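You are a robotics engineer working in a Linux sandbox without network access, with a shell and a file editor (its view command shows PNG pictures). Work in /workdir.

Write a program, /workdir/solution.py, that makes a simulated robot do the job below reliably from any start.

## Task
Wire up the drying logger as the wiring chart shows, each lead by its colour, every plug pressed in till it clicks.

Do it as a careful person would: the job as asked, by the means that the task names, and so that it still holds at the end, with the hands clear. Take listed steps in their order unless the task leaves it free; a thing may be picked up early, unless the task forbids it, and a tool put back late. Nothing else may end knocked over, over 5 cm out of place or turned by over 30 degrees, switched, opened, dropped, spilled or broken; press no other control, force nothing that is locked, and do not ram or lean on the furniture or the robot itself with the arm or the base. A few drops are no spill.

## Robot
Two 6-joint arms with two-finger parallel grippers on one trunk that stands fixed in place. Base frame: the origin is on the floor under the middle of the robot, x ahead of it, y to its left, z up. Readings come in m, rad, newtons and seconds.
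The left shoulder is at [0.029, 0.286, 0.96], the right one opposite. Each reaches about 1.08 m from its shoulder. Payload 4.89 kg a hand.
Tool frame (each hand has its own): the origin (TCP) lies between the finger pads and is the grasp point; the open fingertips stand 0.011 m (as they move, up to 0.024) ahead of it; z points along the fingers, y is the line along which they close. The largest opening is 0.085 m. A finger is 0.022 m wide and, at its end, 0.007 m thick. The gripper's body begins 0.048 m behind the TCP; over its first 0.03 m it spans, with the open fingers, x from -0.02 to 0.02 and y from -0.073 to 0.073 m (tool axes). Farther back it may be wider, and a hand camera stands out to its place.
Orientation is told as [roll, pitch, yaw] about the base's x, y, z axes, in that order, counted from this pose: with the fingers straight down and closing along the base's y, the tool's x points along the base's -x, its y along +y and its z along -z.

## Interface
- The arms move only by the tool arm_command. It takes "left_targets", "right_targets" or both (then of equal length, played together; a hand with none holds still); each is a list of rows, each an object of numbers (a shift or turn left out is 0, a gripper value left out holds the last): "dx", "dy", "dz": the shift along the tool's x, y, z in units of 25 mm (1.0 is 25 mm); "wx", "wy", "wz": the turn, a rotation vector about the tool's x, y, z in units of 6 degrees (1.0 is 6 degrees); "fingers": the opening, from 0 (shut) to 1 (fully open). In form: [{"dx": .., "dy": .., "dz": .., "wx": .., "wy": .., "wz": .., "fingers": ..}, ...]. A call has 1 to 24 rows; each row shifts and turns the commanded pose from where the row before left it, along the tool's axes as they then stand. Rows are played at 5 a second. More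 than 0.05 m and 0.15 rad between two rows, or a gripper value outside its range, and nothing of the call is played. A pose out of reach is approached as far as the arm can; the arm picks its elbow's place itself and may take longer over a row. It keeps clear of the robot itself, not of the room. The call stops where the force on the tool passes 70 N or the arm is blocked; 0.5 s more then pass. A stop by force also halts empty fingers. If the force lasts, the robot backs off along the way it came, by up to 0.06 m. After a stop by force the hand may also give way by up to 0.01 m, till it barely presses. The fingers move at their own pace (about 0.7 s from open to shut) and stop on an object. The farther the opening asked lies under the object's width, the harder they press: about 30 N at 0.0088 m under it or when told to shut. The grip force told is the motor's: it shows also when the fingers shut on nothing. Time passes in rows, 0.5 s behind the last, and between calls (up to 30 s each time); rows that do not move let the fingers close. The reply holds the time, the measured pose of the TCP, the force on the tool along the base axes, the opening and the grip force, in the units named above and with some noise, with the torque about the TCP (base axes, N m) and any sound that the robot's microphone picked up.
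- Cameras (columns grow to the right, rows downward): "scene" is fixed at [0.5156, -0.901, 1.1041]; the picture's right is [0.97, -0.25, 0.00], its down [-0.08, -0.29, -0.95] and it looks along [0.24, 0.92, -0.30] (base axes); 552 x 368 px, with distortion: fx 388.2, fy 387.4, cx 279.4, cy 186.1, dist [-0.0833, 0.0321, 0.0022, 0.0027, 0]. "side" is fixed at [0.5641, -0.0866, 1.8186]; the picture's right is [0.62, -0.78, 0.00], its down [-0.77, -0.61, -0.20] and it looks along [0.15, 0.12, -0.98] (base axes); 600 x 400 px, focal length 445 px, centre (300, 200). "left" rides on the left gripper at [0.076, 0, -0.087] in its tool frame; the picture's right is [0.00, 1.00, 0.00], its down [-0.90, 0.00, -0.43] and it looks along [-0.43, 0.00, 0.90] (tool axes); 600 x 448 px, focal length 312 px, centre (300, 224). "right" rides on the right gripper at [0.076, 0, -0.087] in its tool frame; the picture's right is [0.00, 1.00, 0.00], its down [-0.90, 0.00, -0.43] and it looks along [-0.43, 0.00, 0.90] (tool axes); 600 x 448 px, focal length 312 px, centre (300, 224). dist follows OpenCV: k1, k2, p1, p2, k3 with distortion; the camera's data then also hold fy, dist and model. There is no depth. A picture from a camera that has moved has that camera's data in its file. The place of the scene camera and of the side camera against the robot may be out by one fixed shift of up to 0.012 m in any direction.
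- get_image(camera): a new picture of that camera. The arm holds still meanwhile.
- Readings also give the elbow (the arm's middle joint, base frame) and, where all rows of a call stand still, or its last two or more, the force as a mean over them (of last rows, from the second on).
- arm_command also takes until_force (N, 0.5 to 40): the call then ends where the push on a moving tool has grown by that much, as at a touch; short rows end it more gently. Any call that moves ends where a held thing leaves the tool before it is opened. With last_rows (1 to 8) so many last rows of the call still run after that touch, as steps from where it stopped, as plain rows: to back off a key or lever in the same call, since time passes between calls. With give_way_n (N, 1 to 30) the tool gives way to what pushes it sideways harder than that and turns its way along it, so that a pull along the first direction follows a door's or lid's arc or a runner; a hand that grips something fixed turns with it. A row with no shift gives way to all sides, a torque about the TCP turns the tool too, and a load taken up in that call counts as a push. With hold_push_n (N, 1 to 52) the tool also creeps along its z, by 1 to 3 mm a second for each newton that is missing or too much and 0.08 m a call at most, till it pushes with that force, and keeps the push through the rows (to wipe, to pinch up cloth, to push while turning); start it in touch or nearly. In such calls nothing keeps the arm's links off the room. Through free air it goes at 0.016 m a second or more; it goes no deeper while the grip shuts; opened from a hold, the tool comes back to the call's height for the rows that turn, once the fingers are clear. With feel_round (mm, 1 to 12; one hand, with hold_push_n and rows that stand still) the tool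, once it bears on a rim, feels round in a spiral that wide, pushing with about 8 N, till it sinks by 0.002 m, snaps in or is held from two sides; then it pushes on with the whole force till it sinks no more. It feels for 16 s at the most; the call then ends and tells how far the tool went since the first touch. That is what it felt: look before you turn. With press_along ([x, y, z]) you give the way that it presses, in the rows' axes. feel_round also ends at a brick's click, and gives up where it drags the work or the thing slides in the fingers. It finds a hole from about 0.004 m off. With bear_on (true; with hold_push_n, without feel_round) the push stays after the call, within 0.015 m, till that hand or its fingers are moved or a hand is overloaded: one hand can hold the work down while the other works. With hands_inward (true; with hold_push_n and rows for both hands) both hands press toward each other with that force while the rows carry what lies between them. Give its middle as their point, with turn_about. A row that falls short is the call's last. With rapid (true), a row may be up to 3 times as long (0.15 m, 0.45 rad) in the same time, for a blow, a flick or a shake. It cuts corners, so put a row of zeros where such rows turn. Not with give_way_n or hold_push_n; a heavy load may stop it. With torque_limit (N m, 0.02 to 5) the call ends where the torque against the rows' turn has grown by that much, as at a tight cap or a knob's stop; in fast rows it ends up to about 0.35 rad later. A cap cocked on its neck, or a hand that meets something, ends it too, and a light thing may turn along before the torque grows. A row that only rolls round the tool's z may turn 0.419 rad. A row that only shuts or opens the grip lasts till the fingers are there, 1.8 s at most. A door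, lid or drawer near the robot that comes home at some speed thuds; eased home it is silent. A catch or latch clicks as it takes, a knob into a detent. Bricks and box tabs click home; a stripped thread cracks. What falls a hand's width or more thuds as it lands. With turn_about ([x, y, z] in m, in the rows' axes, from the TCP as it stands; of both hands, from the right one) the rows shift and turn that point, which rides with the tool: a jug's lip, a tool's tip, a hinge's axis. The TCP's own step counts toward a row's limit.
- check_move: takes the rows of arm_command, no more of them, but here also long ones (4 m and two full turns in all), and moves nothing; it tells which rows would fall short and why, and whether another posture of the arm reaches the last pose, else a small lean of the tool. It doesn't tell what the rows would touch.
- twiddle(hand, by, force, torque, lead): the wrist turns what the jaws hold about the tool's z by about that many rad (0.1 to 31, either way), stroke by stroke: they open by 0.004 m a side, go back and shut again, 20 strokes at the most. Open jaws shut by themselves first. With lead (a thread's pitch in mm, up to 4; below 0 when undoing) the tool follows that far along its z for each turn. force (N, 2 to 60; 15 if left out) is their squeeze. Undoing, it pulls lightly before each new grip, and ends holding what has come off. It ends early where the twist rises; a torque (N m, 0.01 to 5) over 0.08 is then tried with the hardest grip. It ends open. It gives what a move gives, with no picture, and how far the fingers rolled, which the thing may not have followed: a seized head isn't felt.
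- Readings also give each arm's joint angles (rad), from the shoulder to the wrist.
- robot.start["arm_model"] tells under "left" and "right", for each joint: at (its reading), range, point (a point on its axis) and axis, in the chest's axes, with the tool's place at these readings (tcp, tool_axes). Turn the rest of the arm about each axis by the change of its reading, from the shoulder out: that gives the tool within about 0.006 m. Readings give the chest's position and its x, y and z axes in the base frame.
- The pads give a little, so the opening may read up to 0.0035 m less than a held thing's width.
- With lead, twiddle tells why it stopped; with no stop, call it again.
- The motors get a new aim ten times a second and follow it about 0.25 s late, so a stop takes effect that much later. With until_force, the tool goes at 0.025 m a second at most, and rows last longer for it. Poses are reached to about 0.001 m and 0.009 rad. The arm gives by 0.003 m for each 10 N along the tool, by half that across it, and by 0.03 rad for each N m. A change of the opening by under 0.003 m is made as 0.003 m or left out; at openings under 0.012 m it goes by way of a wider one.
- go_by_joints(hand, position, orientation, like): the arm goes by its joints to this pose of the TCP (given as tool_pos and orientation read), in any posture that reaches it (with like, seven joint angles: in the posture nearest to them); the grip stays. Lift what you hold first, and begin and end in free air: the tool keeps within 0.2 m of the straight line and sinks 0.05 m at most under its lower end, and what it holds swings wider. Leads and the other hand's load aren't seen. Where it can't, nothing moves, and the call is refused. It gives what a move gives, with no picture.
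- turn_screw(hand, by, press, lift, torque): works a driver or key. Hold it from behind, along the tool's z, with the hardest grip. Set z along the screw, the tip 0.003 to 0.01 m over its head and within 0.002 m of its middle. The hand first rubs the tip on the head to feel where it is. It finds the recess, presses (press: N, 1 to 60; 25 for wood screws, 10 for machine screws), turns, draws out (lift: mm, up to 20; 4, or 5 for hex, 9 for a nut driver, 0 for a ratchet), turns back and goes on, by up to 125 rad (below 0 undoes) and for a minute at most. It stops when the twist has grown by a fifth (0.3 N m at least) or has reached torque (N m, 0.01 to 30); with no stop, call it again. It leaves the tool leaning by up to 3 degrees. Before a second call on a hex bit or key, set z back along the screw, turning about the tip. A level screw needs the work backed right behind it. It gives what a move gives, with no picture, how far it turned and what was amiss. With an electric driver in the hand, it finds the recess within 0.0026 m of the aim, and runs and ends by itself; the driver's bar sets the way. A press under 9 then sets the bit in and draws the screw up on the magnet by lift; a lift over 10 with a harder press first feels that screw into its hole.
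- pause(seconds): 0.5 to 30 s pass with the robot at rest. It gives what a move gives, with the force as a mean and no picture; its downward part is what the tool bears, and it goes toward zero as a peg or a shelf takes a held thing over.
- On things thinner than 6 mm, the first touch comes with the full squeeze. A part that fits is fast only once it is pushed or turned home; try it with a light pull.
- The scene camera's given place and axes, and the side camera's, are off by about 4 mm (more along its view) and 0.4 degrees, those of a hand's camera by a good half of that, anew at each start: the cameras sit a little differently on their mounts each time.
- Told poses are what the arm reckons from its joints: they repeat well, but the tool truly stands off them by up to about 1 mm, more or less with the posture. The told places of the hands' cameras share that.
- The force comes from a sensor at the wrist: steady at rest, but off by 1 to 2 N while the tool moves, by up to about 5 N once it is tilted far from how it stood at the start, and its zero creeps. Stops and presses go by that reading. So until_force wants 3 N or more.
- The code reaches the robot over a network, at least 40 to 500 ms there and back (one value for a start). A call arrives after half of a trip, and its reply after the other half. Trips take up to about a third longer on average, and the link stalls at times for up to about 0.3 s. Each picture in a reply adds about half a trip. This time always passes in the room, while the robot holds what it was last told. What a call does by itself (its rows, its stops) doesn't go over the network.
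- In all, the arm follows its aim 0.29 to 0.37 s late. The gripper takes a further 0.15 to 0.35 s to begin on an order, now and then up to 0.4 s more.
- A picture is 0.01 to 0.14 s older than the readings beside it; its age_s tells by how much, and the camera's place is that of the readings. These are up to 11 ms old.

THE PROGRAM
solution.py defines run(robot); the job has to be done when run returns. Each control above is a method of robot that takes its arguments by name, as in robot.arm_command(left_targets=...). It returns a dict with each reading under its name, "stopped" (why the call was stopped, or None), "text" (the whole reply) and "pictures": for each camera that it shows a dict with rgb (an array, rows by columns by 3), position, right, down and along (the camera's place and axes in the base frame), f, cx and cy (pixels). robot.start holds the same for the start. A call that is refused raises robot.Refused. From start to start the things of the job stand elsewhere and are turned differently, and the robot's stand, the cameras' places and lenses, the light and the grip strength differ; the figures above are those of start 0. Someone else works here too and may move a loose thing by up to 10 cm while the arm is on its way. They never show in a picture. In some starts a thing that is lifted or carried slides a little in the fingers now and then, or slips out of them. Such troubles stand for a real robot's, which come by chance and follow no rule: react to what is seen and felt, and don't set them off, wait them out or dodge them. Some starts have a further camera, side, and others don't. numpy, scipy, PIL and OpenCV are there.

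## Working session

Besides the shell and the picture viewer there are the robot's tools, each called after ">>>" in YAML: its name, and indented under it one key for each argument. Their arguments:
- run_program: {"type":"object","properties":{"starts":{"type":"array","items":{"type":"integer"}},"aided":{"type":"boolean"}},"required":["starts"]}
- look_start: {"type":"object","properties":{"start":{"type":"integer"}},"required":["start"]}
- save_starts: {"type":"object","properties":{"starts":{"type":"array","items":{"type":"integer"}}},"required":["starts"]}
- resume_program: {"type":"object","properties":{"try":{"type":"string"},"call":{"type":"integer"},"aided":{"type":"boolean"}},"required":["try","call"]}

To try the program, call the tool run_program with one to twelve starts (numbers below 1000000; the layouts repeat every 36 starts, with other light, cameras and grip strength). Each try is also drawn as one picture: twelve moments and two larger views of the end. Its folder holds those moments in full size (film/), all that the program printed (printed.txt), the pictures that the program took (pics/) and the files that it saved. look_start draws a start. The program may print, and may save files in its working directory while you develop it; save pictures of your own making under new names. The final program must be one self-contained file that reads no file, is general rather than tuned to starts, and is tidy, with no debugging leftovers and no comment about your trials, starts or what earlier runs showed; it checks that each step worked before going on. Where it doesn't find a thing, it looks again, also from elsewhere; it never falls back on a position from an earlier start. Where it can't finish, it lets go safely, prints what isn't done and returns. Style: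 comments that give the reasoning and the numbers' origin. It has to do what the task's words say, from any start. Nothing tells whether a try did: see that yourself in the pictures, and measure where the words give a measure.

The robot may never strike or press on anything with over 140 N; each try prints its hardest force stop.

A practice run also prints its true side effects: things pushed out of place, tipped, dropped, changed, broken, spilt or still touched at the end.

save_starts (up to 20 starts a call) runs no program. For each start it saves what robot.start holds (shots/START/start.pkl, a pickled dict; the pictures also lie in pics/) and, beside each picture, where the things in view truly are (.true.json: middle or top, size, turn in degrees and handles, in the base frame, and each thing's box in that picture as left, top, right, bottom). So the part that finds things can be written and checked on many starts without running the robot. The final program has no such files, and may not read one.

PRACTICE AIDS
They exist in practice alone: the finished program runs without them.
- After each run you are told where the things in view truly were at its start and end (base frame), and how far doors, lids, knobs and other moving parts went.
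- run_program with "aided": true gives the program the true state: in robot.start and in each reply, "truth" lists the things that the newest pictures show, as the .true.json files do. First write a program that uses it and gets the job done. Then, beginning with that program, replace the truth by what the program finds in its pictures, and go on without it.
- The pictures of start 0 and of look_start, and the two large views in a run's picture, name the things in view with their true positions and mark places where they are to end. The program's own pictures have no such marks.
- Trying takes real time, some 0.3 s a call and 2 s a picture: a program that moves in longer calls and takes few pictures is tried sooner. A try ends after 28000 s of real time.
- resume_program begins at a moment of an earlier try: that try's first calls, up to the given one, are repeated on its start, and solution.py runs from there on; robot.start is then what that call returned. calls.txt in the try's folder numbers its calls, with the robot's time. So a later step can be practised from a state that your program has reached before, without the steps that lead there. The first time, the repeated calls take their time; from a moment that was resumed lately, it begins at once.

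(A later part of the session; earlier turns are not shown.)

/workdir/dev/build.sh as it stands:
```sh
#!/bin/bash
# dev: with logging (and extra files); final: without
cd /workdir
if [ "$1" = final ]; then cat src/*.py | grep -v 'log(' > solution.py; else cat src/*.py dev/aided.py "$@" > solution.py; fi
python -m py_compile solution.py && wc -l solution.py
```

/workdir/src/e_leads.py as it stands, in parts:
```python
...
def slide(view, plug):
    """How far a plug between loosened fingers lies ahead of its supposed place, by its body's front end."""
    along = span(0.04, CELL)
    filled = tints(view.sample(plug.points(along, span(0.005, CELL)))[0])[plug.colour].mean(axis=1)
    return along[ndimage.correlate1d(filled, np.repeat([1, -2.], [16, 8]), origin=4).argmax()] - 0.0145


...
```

```bash
cd /workdir && sed -n 380,730p src/g_job.py; cat dev/aided.py dev/x_single.py
```

```text
        """Aims before and after the wrists' half turn: apart for the cameras, yet the cord slack."""
        near = 0.08 * (len(hands) == 1)  # one hand alone stays nearer to the lead's other end
        aside = self.middle(colour) - self.row_middle
        return [{hand: moved(aims[hand], [0, aside - near * SIDE[hand], 0]) for hand in hands}
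                for aims in (self.mirrored(-0.12, 0.12, SAFE, 0, 45, 140), self.mirrored(-0.1, 0.14, SAFE, -10, 45))]

    def over(self, hand, place):
        """The aim that holds the pin upright, its tip at a place; the wrists turn outward to keep apart."""
        return aim_at(place, deg(-10) * SIDE[hand], LEAN, 0, self.held[hand])

    def carry(self, colour):
        """Brings the held plugs over their sockets; gives the sockets' places as seen from there."""
        sockets = {hand: self.board.socket(name) for hand, name in CHART[colour].items()}
        self.move(self.lifted(self.held), *self.turning_aims(self.held, colour), pace=0.025)
        self.move({hand: self.over(hand, sockets[hand] + 0.08 * UP) for hand in self.held}, pace=0.025)
        for hand in self.held:
            ring = find_ring(self.look(hand), sockets[hand], 0.003)
            log('ring', hand, None if ring is None else np.round((ring - sockets[hand]) * 1000, 1))
            if ring is not None:  # a cord may hide it; then the survey's place holds
                sockets[hand] = ring
        self.move({hand: self.over(hand, sockets[hand] + 0.02 * UP) for hand in self.held}, pace=0.02)
        return sockets

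    def depth(self, hand, socket):
        return (socket - self.arms.point(hand, self.held[hand]))[2]

    def push(self, hand, socket, depth, force, pace=0.001):
        """Pushes a plug down, to a depth or a force at the most; gives the depth reached."""
        self.arms.nudge(hand, (self.depth(hand, socket) - depth) * UP, pace=pace, until_force=force)
        log('  push', hand, force, np.round((self.arms.point(hand, self.held[hand]) - socket) * 1000, 1), self.arms.force(hand)[2], self.arms.reading.get('heard') or '')
        self.check_grips()
        return self.depth(hand, socket)

    def enter(self, hand, socket):
        """Feels a pin 6 mm deep into its hole."""
        frame = turn(UP, self.arms.aim[hand][3])
        # A touch beside the hole tells how far the plug really stands out of the fingers.
        self.move({hand: self.over(hand, socket + frame @ [0, 0.004, 0.014])}, pace=0.02)
        self.free_force[hand] = self.arms.force(hand)
        self.held[hand] = self.held[hand] - self.push(hand, socket, 0.012, 5, 0.0015) * PIN
        # The hole catches a pin 1.5 mm off. The pads fix it sideways, so most tries lie fore and aft.
        for ahead, aside in [(0, 0), (-2, 0), (2, 0), (-4, 0), (4, 0), (0, 2), (0, -2), (-6, 0), (6, 0), (-8, 0), (8, 0)]:
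            clear = raised(self.arms.aim[hand], max(self.depth(hand, socket) + 0.003, 0))
            self.move({hand: clear}, {hand: self.over(hand, socket + frame @ [ahead, aside, 3] / 1000)}, pace=0.004)
            depth = self.push(hand, socket, 0.01, 5)
            # A plug that leans jams in the hole's mouth, but it turns easily between the pads: after two
            # firmer pushes the hand goes one way, then the other, till the plug stands upright and sinks.
            for way in np.array([0] * 2 + [1] * 9 + [-1] * 16) * (-1 if ahead > 0 else 1):
                if not 0.0008 < depth < 0.006:
                    break
                if way:
                    log('  rock', way)
                    self.arms.nudge(hand, 0.002 * way * frame[:, 0], until_force=10)
                depth = self.push(hand, socket, 0.011, 11)
            if depth >= 0.006:
                self.entered.add(hand)
                return
        raise Trouble('a plug did not find its hole')

    def bear_down(self, hand, clicks, travel):
        """Pushes down in steps till one step past the click, or by a travel; gives the greatest force.

        A step adds 10 N at the most, so five reach the 45 N that a tight plug may want. The click
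        can come 2 mm short of the seat, hence the last step. A push from the side would wedge the
        pin in its hole, so each step gives way to half of it.
        """
        arms, forces = self.arms, []
        lowest = arms.pose(hand)[0][2] - travel
        for step in range(5):
            last = arms.clicks > clicks and step > 0
            sideways = (arms.force(hand) - self.free_force[hand])[:2]
            arms.nudge(hand, np.r_[sideways / 2, -10] / STIFFNESS)
            forces.append(arms.force(hand)[2])
            log('  bear', hand, '%.1f' % (1000 * (arms.pose(hand)[0][2] - lowest)), forces[-1], arms.opening(hand), arms.reading.get('heard') or '', (arms.force(hand) - self.free_force[hand])[:2])
            if last or arms.pose(hand)[0][2] < lowest:
                break
        return max(forces)

    def press_shoulder(self, hand, socket, clicks):
        """Presses on the top of a plug's body, 28 mm over the socket, with the fingers round the boot."""
        arms = self.arms
        above = aim_at(socket + 0.04 * UP, *arms.aim[hand][3:], HEEL)
        self.move({hand: np.r_[arms.aim[hand][:2], above[2:]]}, {hand: above}, pace=0.005)
        arms.grip([hand], 0.0085)
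        arms.nudge(hand, -0.016 * UP, until_force=5)
        log('  SHOULDER', hand, np.round((arms.point(hand, HEEL) - socket) * 1000, 1), arms.force(hand), arms.opening(hand))
        self.bear_down(hand, clicks, 0.012)
        arms.grip([hand], PICK_OPENING)

    def press_home(self, hand, socket, name):
        """Presses an entered plug in till it clicks, and lets go of it."""
        arms, clicks = self.arms, self.arms.clicks
        start = arms.force(hand)[2]
        force = self.bear_down(hand, clicks, PIN_LENGTH + 0.002 - self.depth(hand, socket))
        if arms.clicks == clicks and force - start < 8:
            raise Trouble('a plug tipped over beside its hole')
        slid = self.depth(hand, socket) > PIN_LENGTH + 0.002
        self.let_go([hand])
        self.plugged.add(name)
        # The pads hold some 25 N by friction. Where they slid, the plug may not be home.
        for attempt in range(3):
            if arms.clicks == clicks or (slid and attempt == 0):
                self.press_shoulder(hand, socket, clicks)
        if arms.clicks > clicks:
            self.clicked.add(name)
        else: log('NO CLICK', hand)

    def back_off(self, hands):
        """Draws open fingers back along themselves, out from under the cords, then up."""
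        back = {hand: moved(self.arms.aim[hand], -0.06 * self.arms.pose(hand)[1][:, 2]) for hand in hands}
        clear = {hand: moved(aim, [-0.08, 0, 0.1]) for hand, aim in back.items()}
        if not hands or self.arms.go(back, clear, pace=0.012, until_force=10):
            return
        # A cord has caught on a hand. Given slack, it slides off fingers that point steeply down.
        log('CAUGHT', self.arms.force('left'), self.arms.force('right'), self.arms.reading['stopped'])
        for aims in (back, clear):
            for aim in aims.values():
                aim[4] = deg(10)
        self.move(back, clear, pace=0.012, until_force=15)

    def plug_in(self, colour):
        """Plugs in what the hands hold of a lead."""
        hands, sockets = list(self.held), self.carry(colour)
        # Both pins go in before either is pressed: till then the lead can still be laid down again.
        for hand in hands:
            self.enter(hand, sockets[hand])
        try:
            for hand in hands:
                self.press_home(hand, sockets[hand], CHART[colour][hand])
        finally:
            self.back_off([hand for hand in hands if hand not in self.held])

    def wire(self, plugs):
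        """Wires a lead whose loose plugs lie well, given as {hand: plug} in the order of picking."""
        for take, (hand, plug) in zip((self.take_first, self.take_second), plugs.items()):
            take(hand, plug)
        self.plug_in(plug.colour)

    def wire_askew(self, hand, plug, aim, goal):
        """Wires one plug that points any way: taken from above, turned round to a goal and gripped anew."""
        log('askew', hand, plug, goal, np.degrees(aim[5]))
        self.take_from_above(hand, plug, aim)
        put = self.top_aim(goal, SIDE[hand])
        # The fingers only loosen while they lean over, so the springy cord cannot turn the plug back.
        self.set_down({hand: put}, {hand: raised(self.arms.aim[hand], 0.06)}, {hand: raised(put, 0.06)}, opening=0.016)
        self.move(*[{hand: raised(self.slant_aim(hand, goal, 0, lean), 0.002)} for lean in deg([15, 30, 45])])
        for _ in range(5):  # it does push or pull the plug lengthwise, and the fingers follow
            ahead = slide(self.look(hand), goal)
            log('  slide', ahead)
            goal = Plug(goal.colour, goal.centre + ahead * heading(goal.azimuth), goal.azimuth)
            self.move({hand: raised(self.slant_aim(hand, goal), 0.002)}, pace=0.005)
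            if abs(ahead) < 0.002:
                break
        self.seize(hand, goal, self.slant_aim(hand, goal))
        self.plug_in(plug.colour)

    # ---- after a mishap

    def lay_down(self, colour, hands):
        """Puts a lead that some hands still hold back on the table, where it is easy to take again."""
        hand = hands[0]
        height, _, lean, roll = self.arms.aim[hand][2:]
        upturned = lean > 0 and abs(roll) < deg(90)
        if len(hands) == 1:
            self.travel({OTHER[hand]: self.parking()[OTHER[hand]]})
            if lean == 0 or not upturned and height < self.board.table + 0.07:  # hardly lifted
                self.set_down({hand: self.taken_at[hand]})
                return
        ready, rolled = self.turning_aims(hands, colour)
        puts = {hand: self.slant_aim(hand, plug) for hand, plug in self.free_places(colour, hands).items()}
        # Coming in from behind lays the cord out behind the plugs and draws a lost plug off the board.
        self.set_down(puts, self.lifted(hands), *([rolled] if upturned else []), ready,
                      {hand: moved(put, [-0.1, 0, 0.15]) for hand, put in puts.items()})

    def recover(self, colour):
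        """Frees the hands without dropping anything."""
        arms = self.arms
        hands = [hand for hand in self.held if arms.opening(hand) > 0.003]  # a cord counts too
        entered = {hand: raised(arms.aim[hand], 0.03) for hand in self.entered}
        self.held, self.entered = {}, set()
        try:
            if entered:
                self.move(entered, pace=0.004)
            if hands:
                self.lay_down(colour, hands)
        except Trouble:
            log('LAST RESORT')
            for hand in hands:  # straight down, on whatever lies below
                arms.nudge(hand, (self.board.table - arms.point(hand, FINGERTIP)[2]) * UP, 0.005, until_force=5)
                self.let_go([hand])

    # ---- deciding

    def ends(self, colour):
        """A lead's loose plugs by hand; seen along its U, the left plug is the left hand's."""
        plugs, hands = self.table.plugs[colour], list(self.open_sockets(colour))
        if len(hands) == len(plugs) == 2:
            chord, bulge = plugs[1].centre - plugs[0].centre, self.table.centroid(colour) - plugs[0].centre
            to_the_left = chord[1] if abs(chord[1]) > 0.04 else np.cross(chord, bulge)[2]
            plugs = plugs[::-1] if to_the_left > 0 else plugs
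        return dict(zip(hands, plugs))

    def faults(self, colour):
        """How badly each loose plug of a lead lies for its hand, in the order of picking; 0 is well."""
        ends, mishaps = self.ends(colour), self.mishaps[colour]
        middle = np.mean([plug.centre[1] for plug in ends.values()])
        order = sorted(ends, key=lambda hand: SIDE[hand] * middle)  # the hand that has to reach across first
        if abs(middle) < 0.08 and (self.slant_grip(order[0], ends[order[0]], 8) is None or mishaps % 3 == 2):
            order.reverse()
        faults = {}
        for hand in order:
            plug = ends[hand]
            crowding = self.table.crowding(plug, GRIPPED)
            # As a rule only the first plug must be in reach as it lies; pulling on it turns the second.
            # The close view may differ by some degrees from this one.
            out_of_reach = self.slant_grip(hand, plug, SLACK - 4 if hand == order[0] or mishaps else 60) is None
            # Of two crowded plugs, the less crowded is the easier to move away.
            faults[hand] = ((crowding > 15) * (1 + 15 / (crowding + 1)) + out_of_reach
                            + max(abs(plug.azimuth) - deg(60), 0))
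        return faults

    def crossings(self, colours):
        """Shifts that unhook two leads which lie over each other by turns, the shortest first.

        At a crossing, the upper lead's plug goes over the lower one's and down on its other side.
        """
        legs = {plug: self.table.leg(plug) for colour in colours for plug in self.table.plugs[colour]}
        over = {}  # how far along its leg one plug's cord crosses the end of its neighbour's leg
        for pair in itertools.permutations(colours, 2):
            upper, lower = min(itertools.product(*(self.table.plugs[colour] for colour in pair)),
                               key=lambda plugs: np.linalg.norm(plugs[0].centre - plugs[1].centre))
            misses = np.linalg.norm(legs[upper] - legs[lower][-1], axis=1)
            if misses.min() < 0.009:
                over[upper, lower] = misses.argmin()
        shifts = []
        for upper, lower in sorted(over, key=lambda pair: over[pair] + len(legs[pair[1]])):
            if not any(self.table.shows(lower.colour, legs[plug][-1]) for plug in self.table.plugs[upper.colour]):
                continue  # the upper lead lies under a third one, and comes free with that
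            side = -np.sign(lower.offset(upper.centre)[1])
            places = lower.points(span(0.05, 0.01), side * np.arange(0.024, 0.045, 0.003)).reshape(-1, 3)
            goals = [Plug(upper.colour, place, lower.azimuth) for place in places
                     if -0.22 < place[0] - self.board.pose[0] < -0.07]  # on the table, short of the board
            # The plug keeps its distance from the crossing, so that the rest of its cord stays.
            crossing = legs[lower][-1]
            goals.sort(key=lambda goal: self.table.clutter(goal, 0.022) / 1000
                       + abs(np.linalg.norm(goal.centre - crossing) - np.linalg.norm(upper.centre - crossing)))
            if goals and self.tries[upper.colour] < 3 and self.mover(upper, goals[0]):
                shifts.append((upper, goals[0]))
        return shifts

    def tend(self, colour):
        """The action that wires a free lead or puts one of its plugs right, or None."""
        ends, faults = self.ends(colour), self.faults(colour)
        if not any(faults.values()):
            return partial(self.wire, {hand: ends[hand] for hand in faults})
        if len(ends) == 1:
            return self.single_out(*next(iter(ends.items())))
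        for hand in sorted((hand for hand in faults if faults[hand]), key=faults.get, reverse=True):
            goal = self.tries[colour] < 6 and self.better_place(hand, ends[hand], ends[OTHER[hand]].centre)
            if goal:
                return partial(self.shift, ends[hand], goal)
        return None

    def single_out(self, hand, plug):
        """The action that wires one plug however it lies, or prepares for that, or None."""
        if len(self.table.plugs[plug.colour]) < len(self.open_sockets(plug.colour)):
            # Its partner is hidden; hauling the lead across the table draws that out.
            way = np.sign(self.row_middle - plug.centre[1])
            goal = Plug(plug.colour, self.board.pose[:3] + [-0.17, ROW_MIDDLE + 0.25 * way, 0], deg(60) * way)
        else:
            goal = self.free_places(plug.colour, [hand])[hand]
            for aim in (self.top_aim(plug, count) for count in (-3, -1, 1, 3)):
                if self.can(hand, aim):
                    return partial(self.wire_askew, hand, plug, aim, goal)
        return partial(self.shift, plug, goal) if self.mover(plug, goal) else None

    def decide(self):
        """The next thing to do, as a colour and an action."""
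        table = self.table
        whole = [colour for colour, plugs in table.plugs.items() if len(plugs) >= len(self.open_sockets(colour))]
        covered = [colour for colour in whole if len(self.open_sockets(colour)) == 2 and not table.is_free(colour)]
        log('plugs', table.plugs, 'covered', covered, 'faults', {c: {h[0]: round(float(f), 1) for h, f in self.faults(c).items()} for c in whole if c not in covered})

        def urgency(colour, tidying):
            """First what is half wired or lies where wired cords will hang, then what is ready."""
            ahead = max(plug.centre[0] for plug in table.plugs[colour]) - self.board.pose[0]
            half_wired = len(self.open_sockets(colour)) == 1
            return ahead + 4 * half_wired + 2 * (ahead > STRIP) - tidying - 0.4 * self.mishaps[colour]

        options = [(urgency(colour, any(self.faults(colour).values())), colour, None)
                   for colour in whole if colour not in covered]
        options += [(urgency(plug.colour, 1.5), plug.colour, partial(self.shift, plug, goal))
                    for plug, goal in self.crossings(covered)[:1]]
        for _, colour, action in sorted(options, key=lambda option: option[0], reverse=True):
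            action = action or self.tend(colour)
            if action:
                return colour, action
        # What is left is tangled or lies badly. It goes plug by plug, the least buried first.
        ends = [end for colour in table.plugs for end in self.ends(colour).items()]
        ends.sort(key=lambda end: table.crowding(end[1], (-0.012, 0.012)) + 80 * (end[1].colour in covered)
                  + 60 * self.singled.count((end[0], end[1].colour)))
        for hand, plug in ends:
            action = self.single_out(hand, plug)
            if action:
                self.singled.append((hand, plug.colour))
                return plug.colour, action
        raise Trouble('no loose plug was found that a hand can take')

    def do(self):
        """Looks afresh before every action, and once more when all is wired."""
        self.survey()
        idle = 0
        for _ in range(ROUNDS):
            colour = None
            try:
                self.overview()
                if not self.table.plugs:
                    break
                log(f'--- step at call {self.robot.n}, clock', self.arms.reading['clock'])
                colour, action = self.decide()
                self.tries[colour] += 1
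                action()
            except Trouble as trouble:
                print(f'Trying again: {trouble}.')
                log('TROUBLE', colour, trouble); self.show('trouble')
                if colour:
                    self.mishaps[colour] += 1
                    self.recover(colour)
            idle = 0 if colour else idle + 1
            if idle == 3:
                break
        self.travel(self.parking())


def run(robot):
    job = Job(robot)
    try:
        job.do()
    except Trouble as trouble:
        print(f'Stopped: {trouble}.')
    missing = [f"the {colour} lead's plug in {name}" + (' did not click' if name in job.plugged else '')
               for colour, names in CHART.items() for name in names.values() if name not in job.clicked]
    print('Not done: ' + '; '.join(missing) + '.' if missing else 'All ten plugs clicked home.')

import pickle, traceback, time, copy
np.set_printoptions(precision=4, suppress=True, linewidth=250)
_LOG = open('log.txt', 'w')
def log(*a): print(*a, file=_LOG, flush=True)
Plug.__repr__ = lambda p: f'{p.colour[0]}({p.centre[0]:.4f},{p.centre[1]:.4f})@{np.degrees(p.azimuth):.0f}'
def as_plug(t): return Plug(t['name'][:-5], np.array(t['centre']) - 0.002 * heading(deg(t['yaw'] + 90)), wrap(deg(t['yaw'] + 90)))
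class Spy:
    def __init__(self, robot): self.r = robot; self.n = 0; self.start = robot.start; self.Refused = robot.Refused; self.last = {}
    def __getattr__(self, name):
        def f(**k):
            self.n += 1
            r = getattr(self.r, name)(**k)
            if name == 'get_image': self.last = r
            elif 'out of reach' in r['text']: log(f'   [{self.n}] REACH', [l for l in r['text'].split('\n') if 'out of reach' in l])
            elif (r['stopped'] and 'as was asked' not in r['stopped']) or r.get('heard') not in (None, 'snap'): log(f'   [{self.n}] {r.get("clock")} stopped', (r['stopped'] or '')[:110], 'heard', r.get('heard'), r['left_gripper_width'], r['right_gripper_width'])
            return r
        return f
class Dev(Job):
    records = []
    def __init__(self, robot):
        super().__init__(Spy(robot)); Dev.it = self
    def truth(self): return [t for t in self.robot.last.get('truth', []) if 'plug' in t['name']]
    def look(self, hand):
        v = super().look(hand)
        self.records.append((self.robot.n, hand, self.robot.last['pictures'][hand], self.arms.pose(hand), self.robot.last.get('truth'), dict(self.held)))
        for h in self.held:
            tip = self.arms.point(h, self.held[h]); axes = self.arms.pose(h)[1]
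            way = axes @ np.array([.7071, 0, .7071])
            if self.truth():
                t = min(self.truth(), key=lambda t: np.linalg.norm(t['centre'] - tip + 0.026 * way))
                d = t['centre'] - tip + 0.026 * way
                if h == hand: log(f'   [{self.robot.n}] inhand', h, 'along %.1f across %.1f side %.1f' % (1000 * d @ way, 1000 * d @ np.cross(axes[:, 1], way), 1000 * d @ axes[:, 1]), 'tilt', t['tilt'], t['yaw'])
        return v
    def sight(self, hand, plug, reach):
        p, table = super().sight(hand, plug, reach)
        e = ''
        if self.truth():
            t = min(self.truth(), key=lambda t: np.linalg.norm(t['centre'] - p.centre)); tilt = t['tilt']
            if abs(wrap(deg(t['yaw'] + 90) - p.azimuth)) > 2: t = dict(t, yaw=t['yaw'] + 180)
            t = as_plug(t)
            e = np.round(t.offset(p.centre) * 1000, 1), round(np.degrees(wrap(p.azimuth - t.azimuth))), tilt
        log(f'   [{self.robot.n}] sight', hand, p, 'crowd %.0f' % table.crowding(p, GRIPPED), 'score %.2f/%.2f' % (p.score / p.level, p.level), 'err', *e)
        return p, table
    def show(self, name):
        cam = 'side' if 'side' in self.robot.start['pictures'] else 'scene'
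        r = self.robot.get_image(camera=cam)
        cv2.imwrite(f's{self.robot.n:03d}_{name}.png', r['pictures'][cam]['rgb'][..., ::-1])
Job = Dev
_run = run
def run(robot):
    try:
        _run(robot)
    except Exception:
        log(traceback.format_exc()); print('CRASH')
    j = Dev.it
    log('plugged', len(j.plugged), len(j.clicked), j.tries, j.arms.reading['clock'])
    pickle.dump((j.board.pose, j.board.mount, j.records), open('records.pkl', 'wb'))

# experiment: every plug on its own
def _tend(self, colour):
    ends = self.ends(colour)
    hand = min(ends, key=lambda hand: SIDE[hand] * ends[hand].centre[1])
    return self.single_out(hand, ends[hand])
Dev.tend = _tend
ROUNDS = 16
```

```bash
cd /workdir && ls runs | tail -30 && cat dev/t_askew.py | head -40 && for d in runs/028*; do echo $d; grep -E 'askew|TROUBLE|plugged' $d/log.txt | head -30; done
```

```text
024_start123
024_start124
024_start125
024_start139
024_start140
024_start141
024_start142
024_start41
024_start48
024_start54
024_start55
024_start71
025_start125
026_start149
026_start156
026_start159
026_start160
026_start161
026_start162
026_start163
026_start175
026_start176
026_start177
026_start178
026_start179
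027_start161
028_start1
028_start2
028_start4
028_start7
import sys; sys.argv=['x']; exec(open('/workdir/dev/fake.py').read().split("if __name__")[0])
import collections
rng=np.random.default_rng(0); bad=collections.Counter(); worst=(1,)
for n in (0,1,15):
  for c in COLOURS:
    for hand in SIDE:
        j=Fake(n,0); j.survey(); j.overview(); print(n,c,hand,j.free_places(c,[hand]),j.free_places(c,list(SIDE)) if hand=='left' and c=='red' else '')
        for k in range(6):
            j=Fake(n,0); j.survey(); j.overview()
            p=Plug(c,[rng.uniform(.66,.82),j.middle(c)+rng.uniform(-.15,.15),.746],rng.uniform(-3.14,3.14)); j.P[c][0]=p
            act=j.single_out(hand,p)
            if act is None: print('  none',p); continue
            if act.func.__name__!='wire_askew': print('  ',act.func.__name__,p)
            act(); j.overview()
            for b in j.arms.bad: bad[b]+=1
            worst=min(worst,j.arms.worst+(n,c,hand))
    for hands in (['left'],['right'],['left','right']):
        j=Fake(n,0); j.survey(); j.overview()
        j.held={h:PIN*.03 for h in SIDE}; j.arms.w={h:.0128 for h in SIDE}; j.arms.aim={h:j.over(h,j.board.socket(CHART[c][h])+.03*UP) for h in SIDE}; j.held={}
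        j.lay_down(c,hands); j.overview()
        for b in j.arms.bad: bad[b]+=1
        if j.arms.worst[0]<.012: print('gap',n,c,hands,j.arms.worst)
print(worst); [print(k,v) for k,v in bad.items()]
runs/028_start1
plugged 0 0 {'blue': 0, 'green': 0, 'white': 0, 'red': 0, 'yellow': 16} 595.7
runs/028_start2
askew right b(0.7205,-0.0106)@-40 b(0.7155,-0.0121)@0 -140.00000000000006
askew left b(0.7445,0.2434)@116 b(0.7555,0.2079)@10 64.00000000000004
TROUBLE blue a move was stopped: stopped in row 4 (left hand): the held thing left the tool; the commanded pose is now the measured one
askew right g(0.7430,0.0904)@-10 g(0.7155,0.2024)@0 -170.0
askew left g(0.7855,0.1579)@-152 g(0.7555,0.2224)@10 -28.000000000000014
TROUBLE green a move was stopped: stopped in row 4 (left hand): the held thing left the tool; the commanded pose is now the measured one
askew right w(0.7965,0.0054)@-32 w(0.7555,-0.0406)@0 -148.00000000000003
askew left w(0.8405,0.0509)@74 w(0.7555,-0.0406)@0 105.99999999999997
TROUBLE white a white plug is not where it was
askew left w(0.8405,0.0499)@72 w(0.7555,-0.0406)@0 108.0
TROUBLE white the left hand missed its plug
askew left w(0.8405,0.0509)@74 w(0.7555,-0.0406)@0 105.99999999999997
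TROUBLE white a white plug is not where it was
askew left w(0.8405,0.0509)@74 w(0.7555,-0.0406)@0 105.99999999999997
TROUBLE white a white plug is not where it was
askew left w(0.8405,0.0499)@72 w(0.7555,-0.0406)@0 108.0
TROUBLE white a white plug is not where it was
askew left w(0.8395,0.0479)@74 w(0.7555,-0.0406)@0 105.99999999999997
TROUBLE white a white plug is not where it was
askew left w(0.8405,0.0504)@74 w(0.7555,-0.0406)@0 105.99999999999997
TROUBLE white a white plug is not where it was
askew left w(0.8405,0.0494)@72 w(0.7555,-0.0406)@0 108.0
TROUBLE white a white plug is not where it was
askew left w(0.8395,0.0459)@72 w(0.7555,-0.0406)@0 108.0
TROUBLE white a white plug is not where it was
askew left w(0.8400,0.0494)@72 w(0.7555,-0.0406)@0 108.0
TROUBLE white a white plug is not where it was
plugged 5 3 {'blue': 3, 'green': 2, 'white': 11, 'red': 0, 'yellow': 0} 744.0
runs/028_start4
askew left y(0.7546,-0.1316)@50 y(0.7551,-0.1466)@0 130.0
TROUBLE yellow the left hand missed its plug
askew left y(0.7626,-0.1466)@28 y(0.7151,-0.1266)@10 152.0
TROUBLE yellow the left hand missed its plug
askew left y(0.7621,-0.1446)@28 y(0.7151,-0.1266)@10 152.0
TROUBLE yellow the left hand missed its plug
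askew right b(0.7591,0.0669)@-40 b(0.7551,0.0674)@0 -140.00000000000006
askew left b(0.7896,0.2879)@112 b(0.7551,0.0674)@0 68.00000000000004
askew left w(0.7566,-0.0606)@-10 w(0.7551,-0.0611)@0 190.0
askew right w(0.7956,-0.1051)@-72 w(0.7551,-0.0611)@0 -108.00000000000007
TROUBLE white a plug did not find its hole
askew right w(0.7381,-0.0241)@44 w(0.7551,-0.0611)@0 136.0
askew right g(0.7371,0.1159)@-22 g(0.7151,0.2019)@0 -158.00000000000003
TROUBLE green the right hand has lost its plug
askew left y(0.7611,-0.1431)@32 y(0.7551,-0.1066)@0 148.0
askew right y(0.7936,-0.3311)@-102 y(0.7551,-0.1066)@0 -78.00000000000001
plugged 6 6 {'blue': 3, 'green': 1, 'white': 4, 'red': 2, 'yellow': 6} 1095.4
runs/028_start7
askew left r(0.7214,-0.1878)@16 r(0.7149,-0.1923)@0 164.0
TROUBLE red a plug did not find its hole
askew right b(0.7629,0.0327)@-44 b(0.7549,0.0282)@0 -136.00000000000006
askew left b(0.7644,0.2772)@108 b(0.7549,0.1882)@0 72.0
TROUBLE blue a move was stopped: stopped in row 4 (left hand): the held thing left the tool; the commanded pose is now the measured one
askew left b(0.8089,0.2412)@62 b(0.7549,0.1882)@0 117.99999999999999
askew right g(0.7859,0.0812)@-2 g(0.7149,0.2027)@0 -178.0
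askew left g(0.7964,0.1577)@-136 g(0.7549,0.2227)@10 -44.000000000000014
askew left y(0.7554,-0.1473)@12 y(0.7549,-0.1458)@0 168.0
askew right y(0.7749,-0.3508)@-130 y(0.7549,-0.1458)@0 -49.99999999999999
askew left r(0.7174,-0.1913)@-18 r(0.7549,-0.1523)@0 197.99999999999997
TROUBLE red the left hand missed its plug
askew left r(0.7179,-0.1918)@-18 r(0.7549,-0.1523)@0 197.99999999999997
TROUBLE red the left hand missed its plug
askew left r(0.7179,-0.1918)@-16 r(0.7549,-0.1523)@0 195.99999999999997
TROUBLE red the left hand missed its plug
askew left r(0.7194,-0.1858)@-16 r(0.7549,-0.1523)@0 196.0
TROUBLE red the left hand missed its plug
plugged 6 5 {'blue': 4, 'green': 2, 'white': 0, 'red': 7, 'yellow': 3} 1154.2
```

```bash
cd /workdir && sed -i 's/ROUNDS = 16/ROUNDS = 7/' dev/x_single.py && sed -i 's/argmax()\] - 0.0145/argmax()] - 0.017/' src/e_leads.py && dev/build.sh dev/x_single.py
```

```text
1378 solution.py
```

>>> run_program:
  starts: [2,4,7,9]
  aided: true

```text
start 2: the program ran to its end; ended at 593 s after 340 calls; force stops 0; side effects: none; picture: runs/029_start2/film.png
truly, at the start (base frame, m): green lead middle [0.634, 0.134, 0.744]; green plug middle [0.752, 0.149, 0.747], turned -98.0 degrees; green plug middle [0.744, 0.091, 0.746], turned -97.0 degrees; blue lead middle [0.654, 0.268, 0.743]; blue plug middle [0.77, 0.287, 0.746], turned -95.0 degrees; blue plug middle [0.765, 0.231, 0.746], turned -95.0 degrees; white lead middle [0.711, 0.088, 0.743]; white plug middle [0.824, 0.055, 0.746], turned -120.0 degrees; white plug middle [0.796, 0.007, 0.746], turned -120.0 degrees; yellow lead middle [0.615, -0.272, 0.742]; yellow plug middle [0.733, -0.263, 0.746], turned -100.0 degrees; yellow plug middle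 [0.724, -0.318, 0.746], turned -100.0 degrees; red lead middle [0.614, -0.085, 0.742]; red plug middle [0.731, -0.098, 0.746], turned -110.0 degrees; red plug middle [0.712, -0.15, 0.746], turned -110.0 degrees
truly, at the end (base frame, m): green lead middle [0.634, 0.134, 0.744]; green plug middle [0.752, 0.149, 0.747], turned -98.0 degrees; green plug middle [0.744, 0.091, 0.747], turned -97.0 degrees; blue lead middle [0.9, 0.14, 0.816]; blue plug middle [0.885, 0.215, 0.797], turned -110.0 degrees; blue plug middle [0.885, 0.001, 0.801], turned 101.0 degrees; white lead middle [0.711, 0.088, 0.743]; white plug middle [0.824, 0.055, 0.747], turned -120.0 degrees; white plug middle [0.796, 0.006, 0.747], turned -120.0 degrees; yellow lead middle [0.615, -0.272, 0.742]; yellow plug middle [0.733, -0.263, 0.747], turned -99.0 degrees; yellow plug middle [0.724, -0.318, 0.746], turned -100.0 degrees; red lead middle [0.848, -0.173, 0.794]; red plug middle [0.885, -0.075, 0.801], turned 65.0 degrees; red plug middle [0.715, -0.217, 0.747], turned -25.0 degrees
Trying again: the right hand missed its plug.
Trying again: the right hand has lost its plug.
Trying again: the right hand missed its plug.
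Not done: the green lead's plug in BOOK; the green lead's plug in IN 1; the white lead's plug in IN 3; the white lead's plug in DRIP; the yellow lead's plug in OUT 1; the yellow lead's plug in FAN; the red lead's plug in ALARM.

start 4: the program ran to its end; ended at 403 s after 207 calls; force stops 0; side effects: none; picture: runs/029_start4/film.png
truly, at the start (base frame, m): green lead middle [0.64, 0.182, 0.743]; green plug middle [0.757, 0.169, 0.746], turned -110.0 degrees; green plug middle [0.738, 0.116, 0.746], turned -110.0 degrees; blue lead middle [0.681, 0.327, 0.743]; blue plug middle [0.79, 0.371, 0.746], turned -82.0 degrees; blue plug middle [0.798, 0.316, 0.746], turned -82.0 degrees; white lead middle [0.683, -0.013, 0.743]; white plug middle [0.798, -0.037, 0.746], turned -115.0 degrees; white plug middle [0.774, -0.088, 0.746], turned -115.0 degrees; yellow lead middle [0.695, -0.364, 0.743]; yellow plug middle [0.808, -0.329, 0.746], turned -87.0 degrees; yellow plug middle [0.811, -0.385, 0.746], turned -87.0 degrees; red lead middle [0.7, -0.194, 0.743]; red plug middle [0.818, -0.192, 0.746], turned -103.0 degrees; red plug middle [0.806, -0.247, 0.746], turned -103.0 degrees
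truly, at the end (base frame, m): green lead middle [0.641, 0.182, 0.743]; green plug middle [0.757, 0.169, 0.747], turned -110.0 degrees; green plug middle [0.741, 0.121, 0.747], turned -106.0 degrees; blue lead middle [0.668, 0.202, 0.745]; blue plug middle [0.776, 0.347, 0.747], turned -36.0 degrees; blue plug middle [0.745, 0.056, 0.747], turned -134.0 degrees; white lead middle [0.652, -0.064, 0.743]; white plug middle [0.757, -0.062, 0.747], turned -100.0 degrees; white plug middle [0.771, -0.092, 0.747], turned -93.0 degrees; yellow lead middle [0.684, -0.221, 0.746]; yellow plug middle [0.771, -0.141, 0.748], turned -50.0 degrees; yellow plug middle [0.793, -0.347, 0.747], turned -140.0 degrees; red lead middle [0.674, -0.203, 0.743]; red plug middle [0.773, -0.169, 0.747], turned -91.0 degrees; red plug middle [0.806, -0.247, 0.747], turned -103.0 degrees
Trying again: the left hand missed its plug.
Trying again: the left hand has lost its plug.
Trying again: the right hand missed its plug.
Not done: the green lead's plug in BOOK; the green lead's plug in IN 1; the blue lead's plug in AIR; the blue lead's plug in IN 4; the white lead's plug in IN 3; the white lead's plug in DRIP; the yellow lead's plug in OUT 1; the yellow lead's plug in FAN; the red lead's plug in OUT 2; the red lead's plug in ALARM.

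start 7: the program ran to its end; ended at 492 s after 255 calls; force stops 0; side effects: none; picture: runs/029_start7/film.png
truly, at the start (base frame, m): green lead middle [0.673, 0.107, 0.743]; green plug middle [0.786, 0.137, 0.746], turned -89.0 degrees; green plug middle [0.788, 0.082, 0.746], turned -89.0 degrees; blue lead middle [0.674, 0.295, 0.743]; blue plug middle [0.787, 0.329, 0.746], turned -87.0 degrees; blue plug middle [0.79, 0.273, 0.746], turned -87.0 degrees; white lead middle [0.678, -0.105, 0.743]; white plug middle [0.76, -0.02, 0.746], turned -57.0 degrees; white plug middle [0.79, -0.067, 0.746], turned -57.0 degrees; yellow lead middle [0.646, -0.381, 0.743]; yellow plug middle [0.719, -0.288, 0.746], turned -52.0 degrees; yellow plug middle [0.753, -0.332, 0.746], turned -52.0 degrees; red lead middle [0.701, -0.227, 0.743]; red plug middle [0.802, -0.173, 0.746], turned -70.0 degrees; red plug middle [0.821, -0.225, 0.746], turned -70.0 degrees
truly, at the end (base frame, m): green lead middle [0.673, 0.107, 0.743]; green plug middle [0.786, 0.137, 0.746], turned -89.0 degrees; green plug middle [0.788, 0.082, 0.746], turned -89.0 degrees; blue lead middle [0.674, 0.295, 0.743]; blue plug middle [0.787, 0.329, 0.746], turned -87.0 degrees; blue plug middle [0.79, 0.273, 0.746], turned -87.0 degrees; white lead middle [0.854, -0.082, 0.839]; white plug middle [0.885, 0.039, 0.801], turned 79.0 degrees; white plug middle [0.83, -0.072, 0.752], turned -89.0 degrees; yellow lead middle [0.646, -0.381, 0.743]; yellow plug middle [0.719, -0.288, 0.746], turned -52.0 degrees; yellow plug middle [0.753, -0.332, 0.746], turned -52.0 degrees; red lead middle [0.877, -0.224, 0.816]; red plug middle [0.885, -0.075, 0.801], turned 83.0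 degrees; red plug middle [0.885, -0.35, 0.797], turned 14.0 degrees
Trying again: a plug did not find its hole.
Not done: the green lead's plug in BOOK; the green lead's plug in IN 1; the blue lead's plug in AIR; the blue lead's plug in IN 4; the white lead's plug in DRIP; the yellow lead's plug in OUT 1; the yellow lead's plug in FAN.

start 9: the program ran to its end; ended at 460 s after 239 calls; force stops 0; side effects: none; picture: runs/029_start9/film.png
truly, at the start (base frame, m): green lead middle [0.666, 0.051, 0.743]; green plug middle [0.74, 0.143, 0.746], turned -53.0 degrees; green plug middle [0.774, 0.098, 0.746], turned -54.0 degrees; blue lead middle [0.595, 0.281, 0.741]; blue plug middle [0.71, 0.308, 0.746], turned -90.0 degrees; blue plug middle [0.71, 0.253, 0.746], turned -90.0 degrees; white lead middle [0.672, -0.022, 0.744]; white plug middle [0.786, 0.011, 0.746], turned -82.0 degrees; white plug middle [0.787, -0.04, 0.746], turned -88.0 degrees; yellow lead middle [0.594, -0.284, 0.74]; yellow plug middle [0.709, -0.259, 0.746], turned -91.0 degrees; yellow plug middle [0.708, -0.314, 0.746], turned -91.0 degrees; red lead middle [0.71, -0.172, 0.743]; red plug middle [0.827, -0.187, 0.746], turned -111.0 degrees; red plug middle [0.807, -0.239, 0.746], turned -111.0 degrees
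truly, at the end (base frame, m): green lead middle [0.666, 0.051, 0.743]; green plug middle [0.74, 0.143, 0.747], turned -53.0 degrees; green plug middle [0.774, 0.098, 0.747], turned -54.0 degrees; blue lead middle [0.645, 0.115, 0.744]; blue plug middle [0.705, 0.292, 0.747], turned -19.0 degrees; blue plug middle [0.757, -0.013, 0.747], turned -119.0 degrees; white lead middle [0.839, -0.058, 0.796]; white plug middle [0.885, 0.039, 0.801], turned 77.0 degrees; white plug middle [0.849, 0.003, 0.747], turned -3.0 degrees; yellow lead middle [0.623, -0.206, 0.742]; yellow plug middle [0.757, -0.146, 0.747], turned -83.0 degrees; yellow plug middle [0.711, -0.314, 0.747], turned -119.0 degrees; red lead middle [0.883, -0.214, 0.816]; red plug middle [0.885, -0.075, 0.801], turned 80.0 degrees; red plug middle [0.885, -0.35, 0.797], turned 65.0 degrees
Trying again: the right hand missed its plug.
Not done: the green lead's plug in BOOK; the green lead's plug in IN 1; the blue lead's plug in AIR; the blue lead's plug in IN 4; the white lead's plug in DRIP; the yellow lead's plug in OUT 1; the yellow lead's plug in FAN.
```

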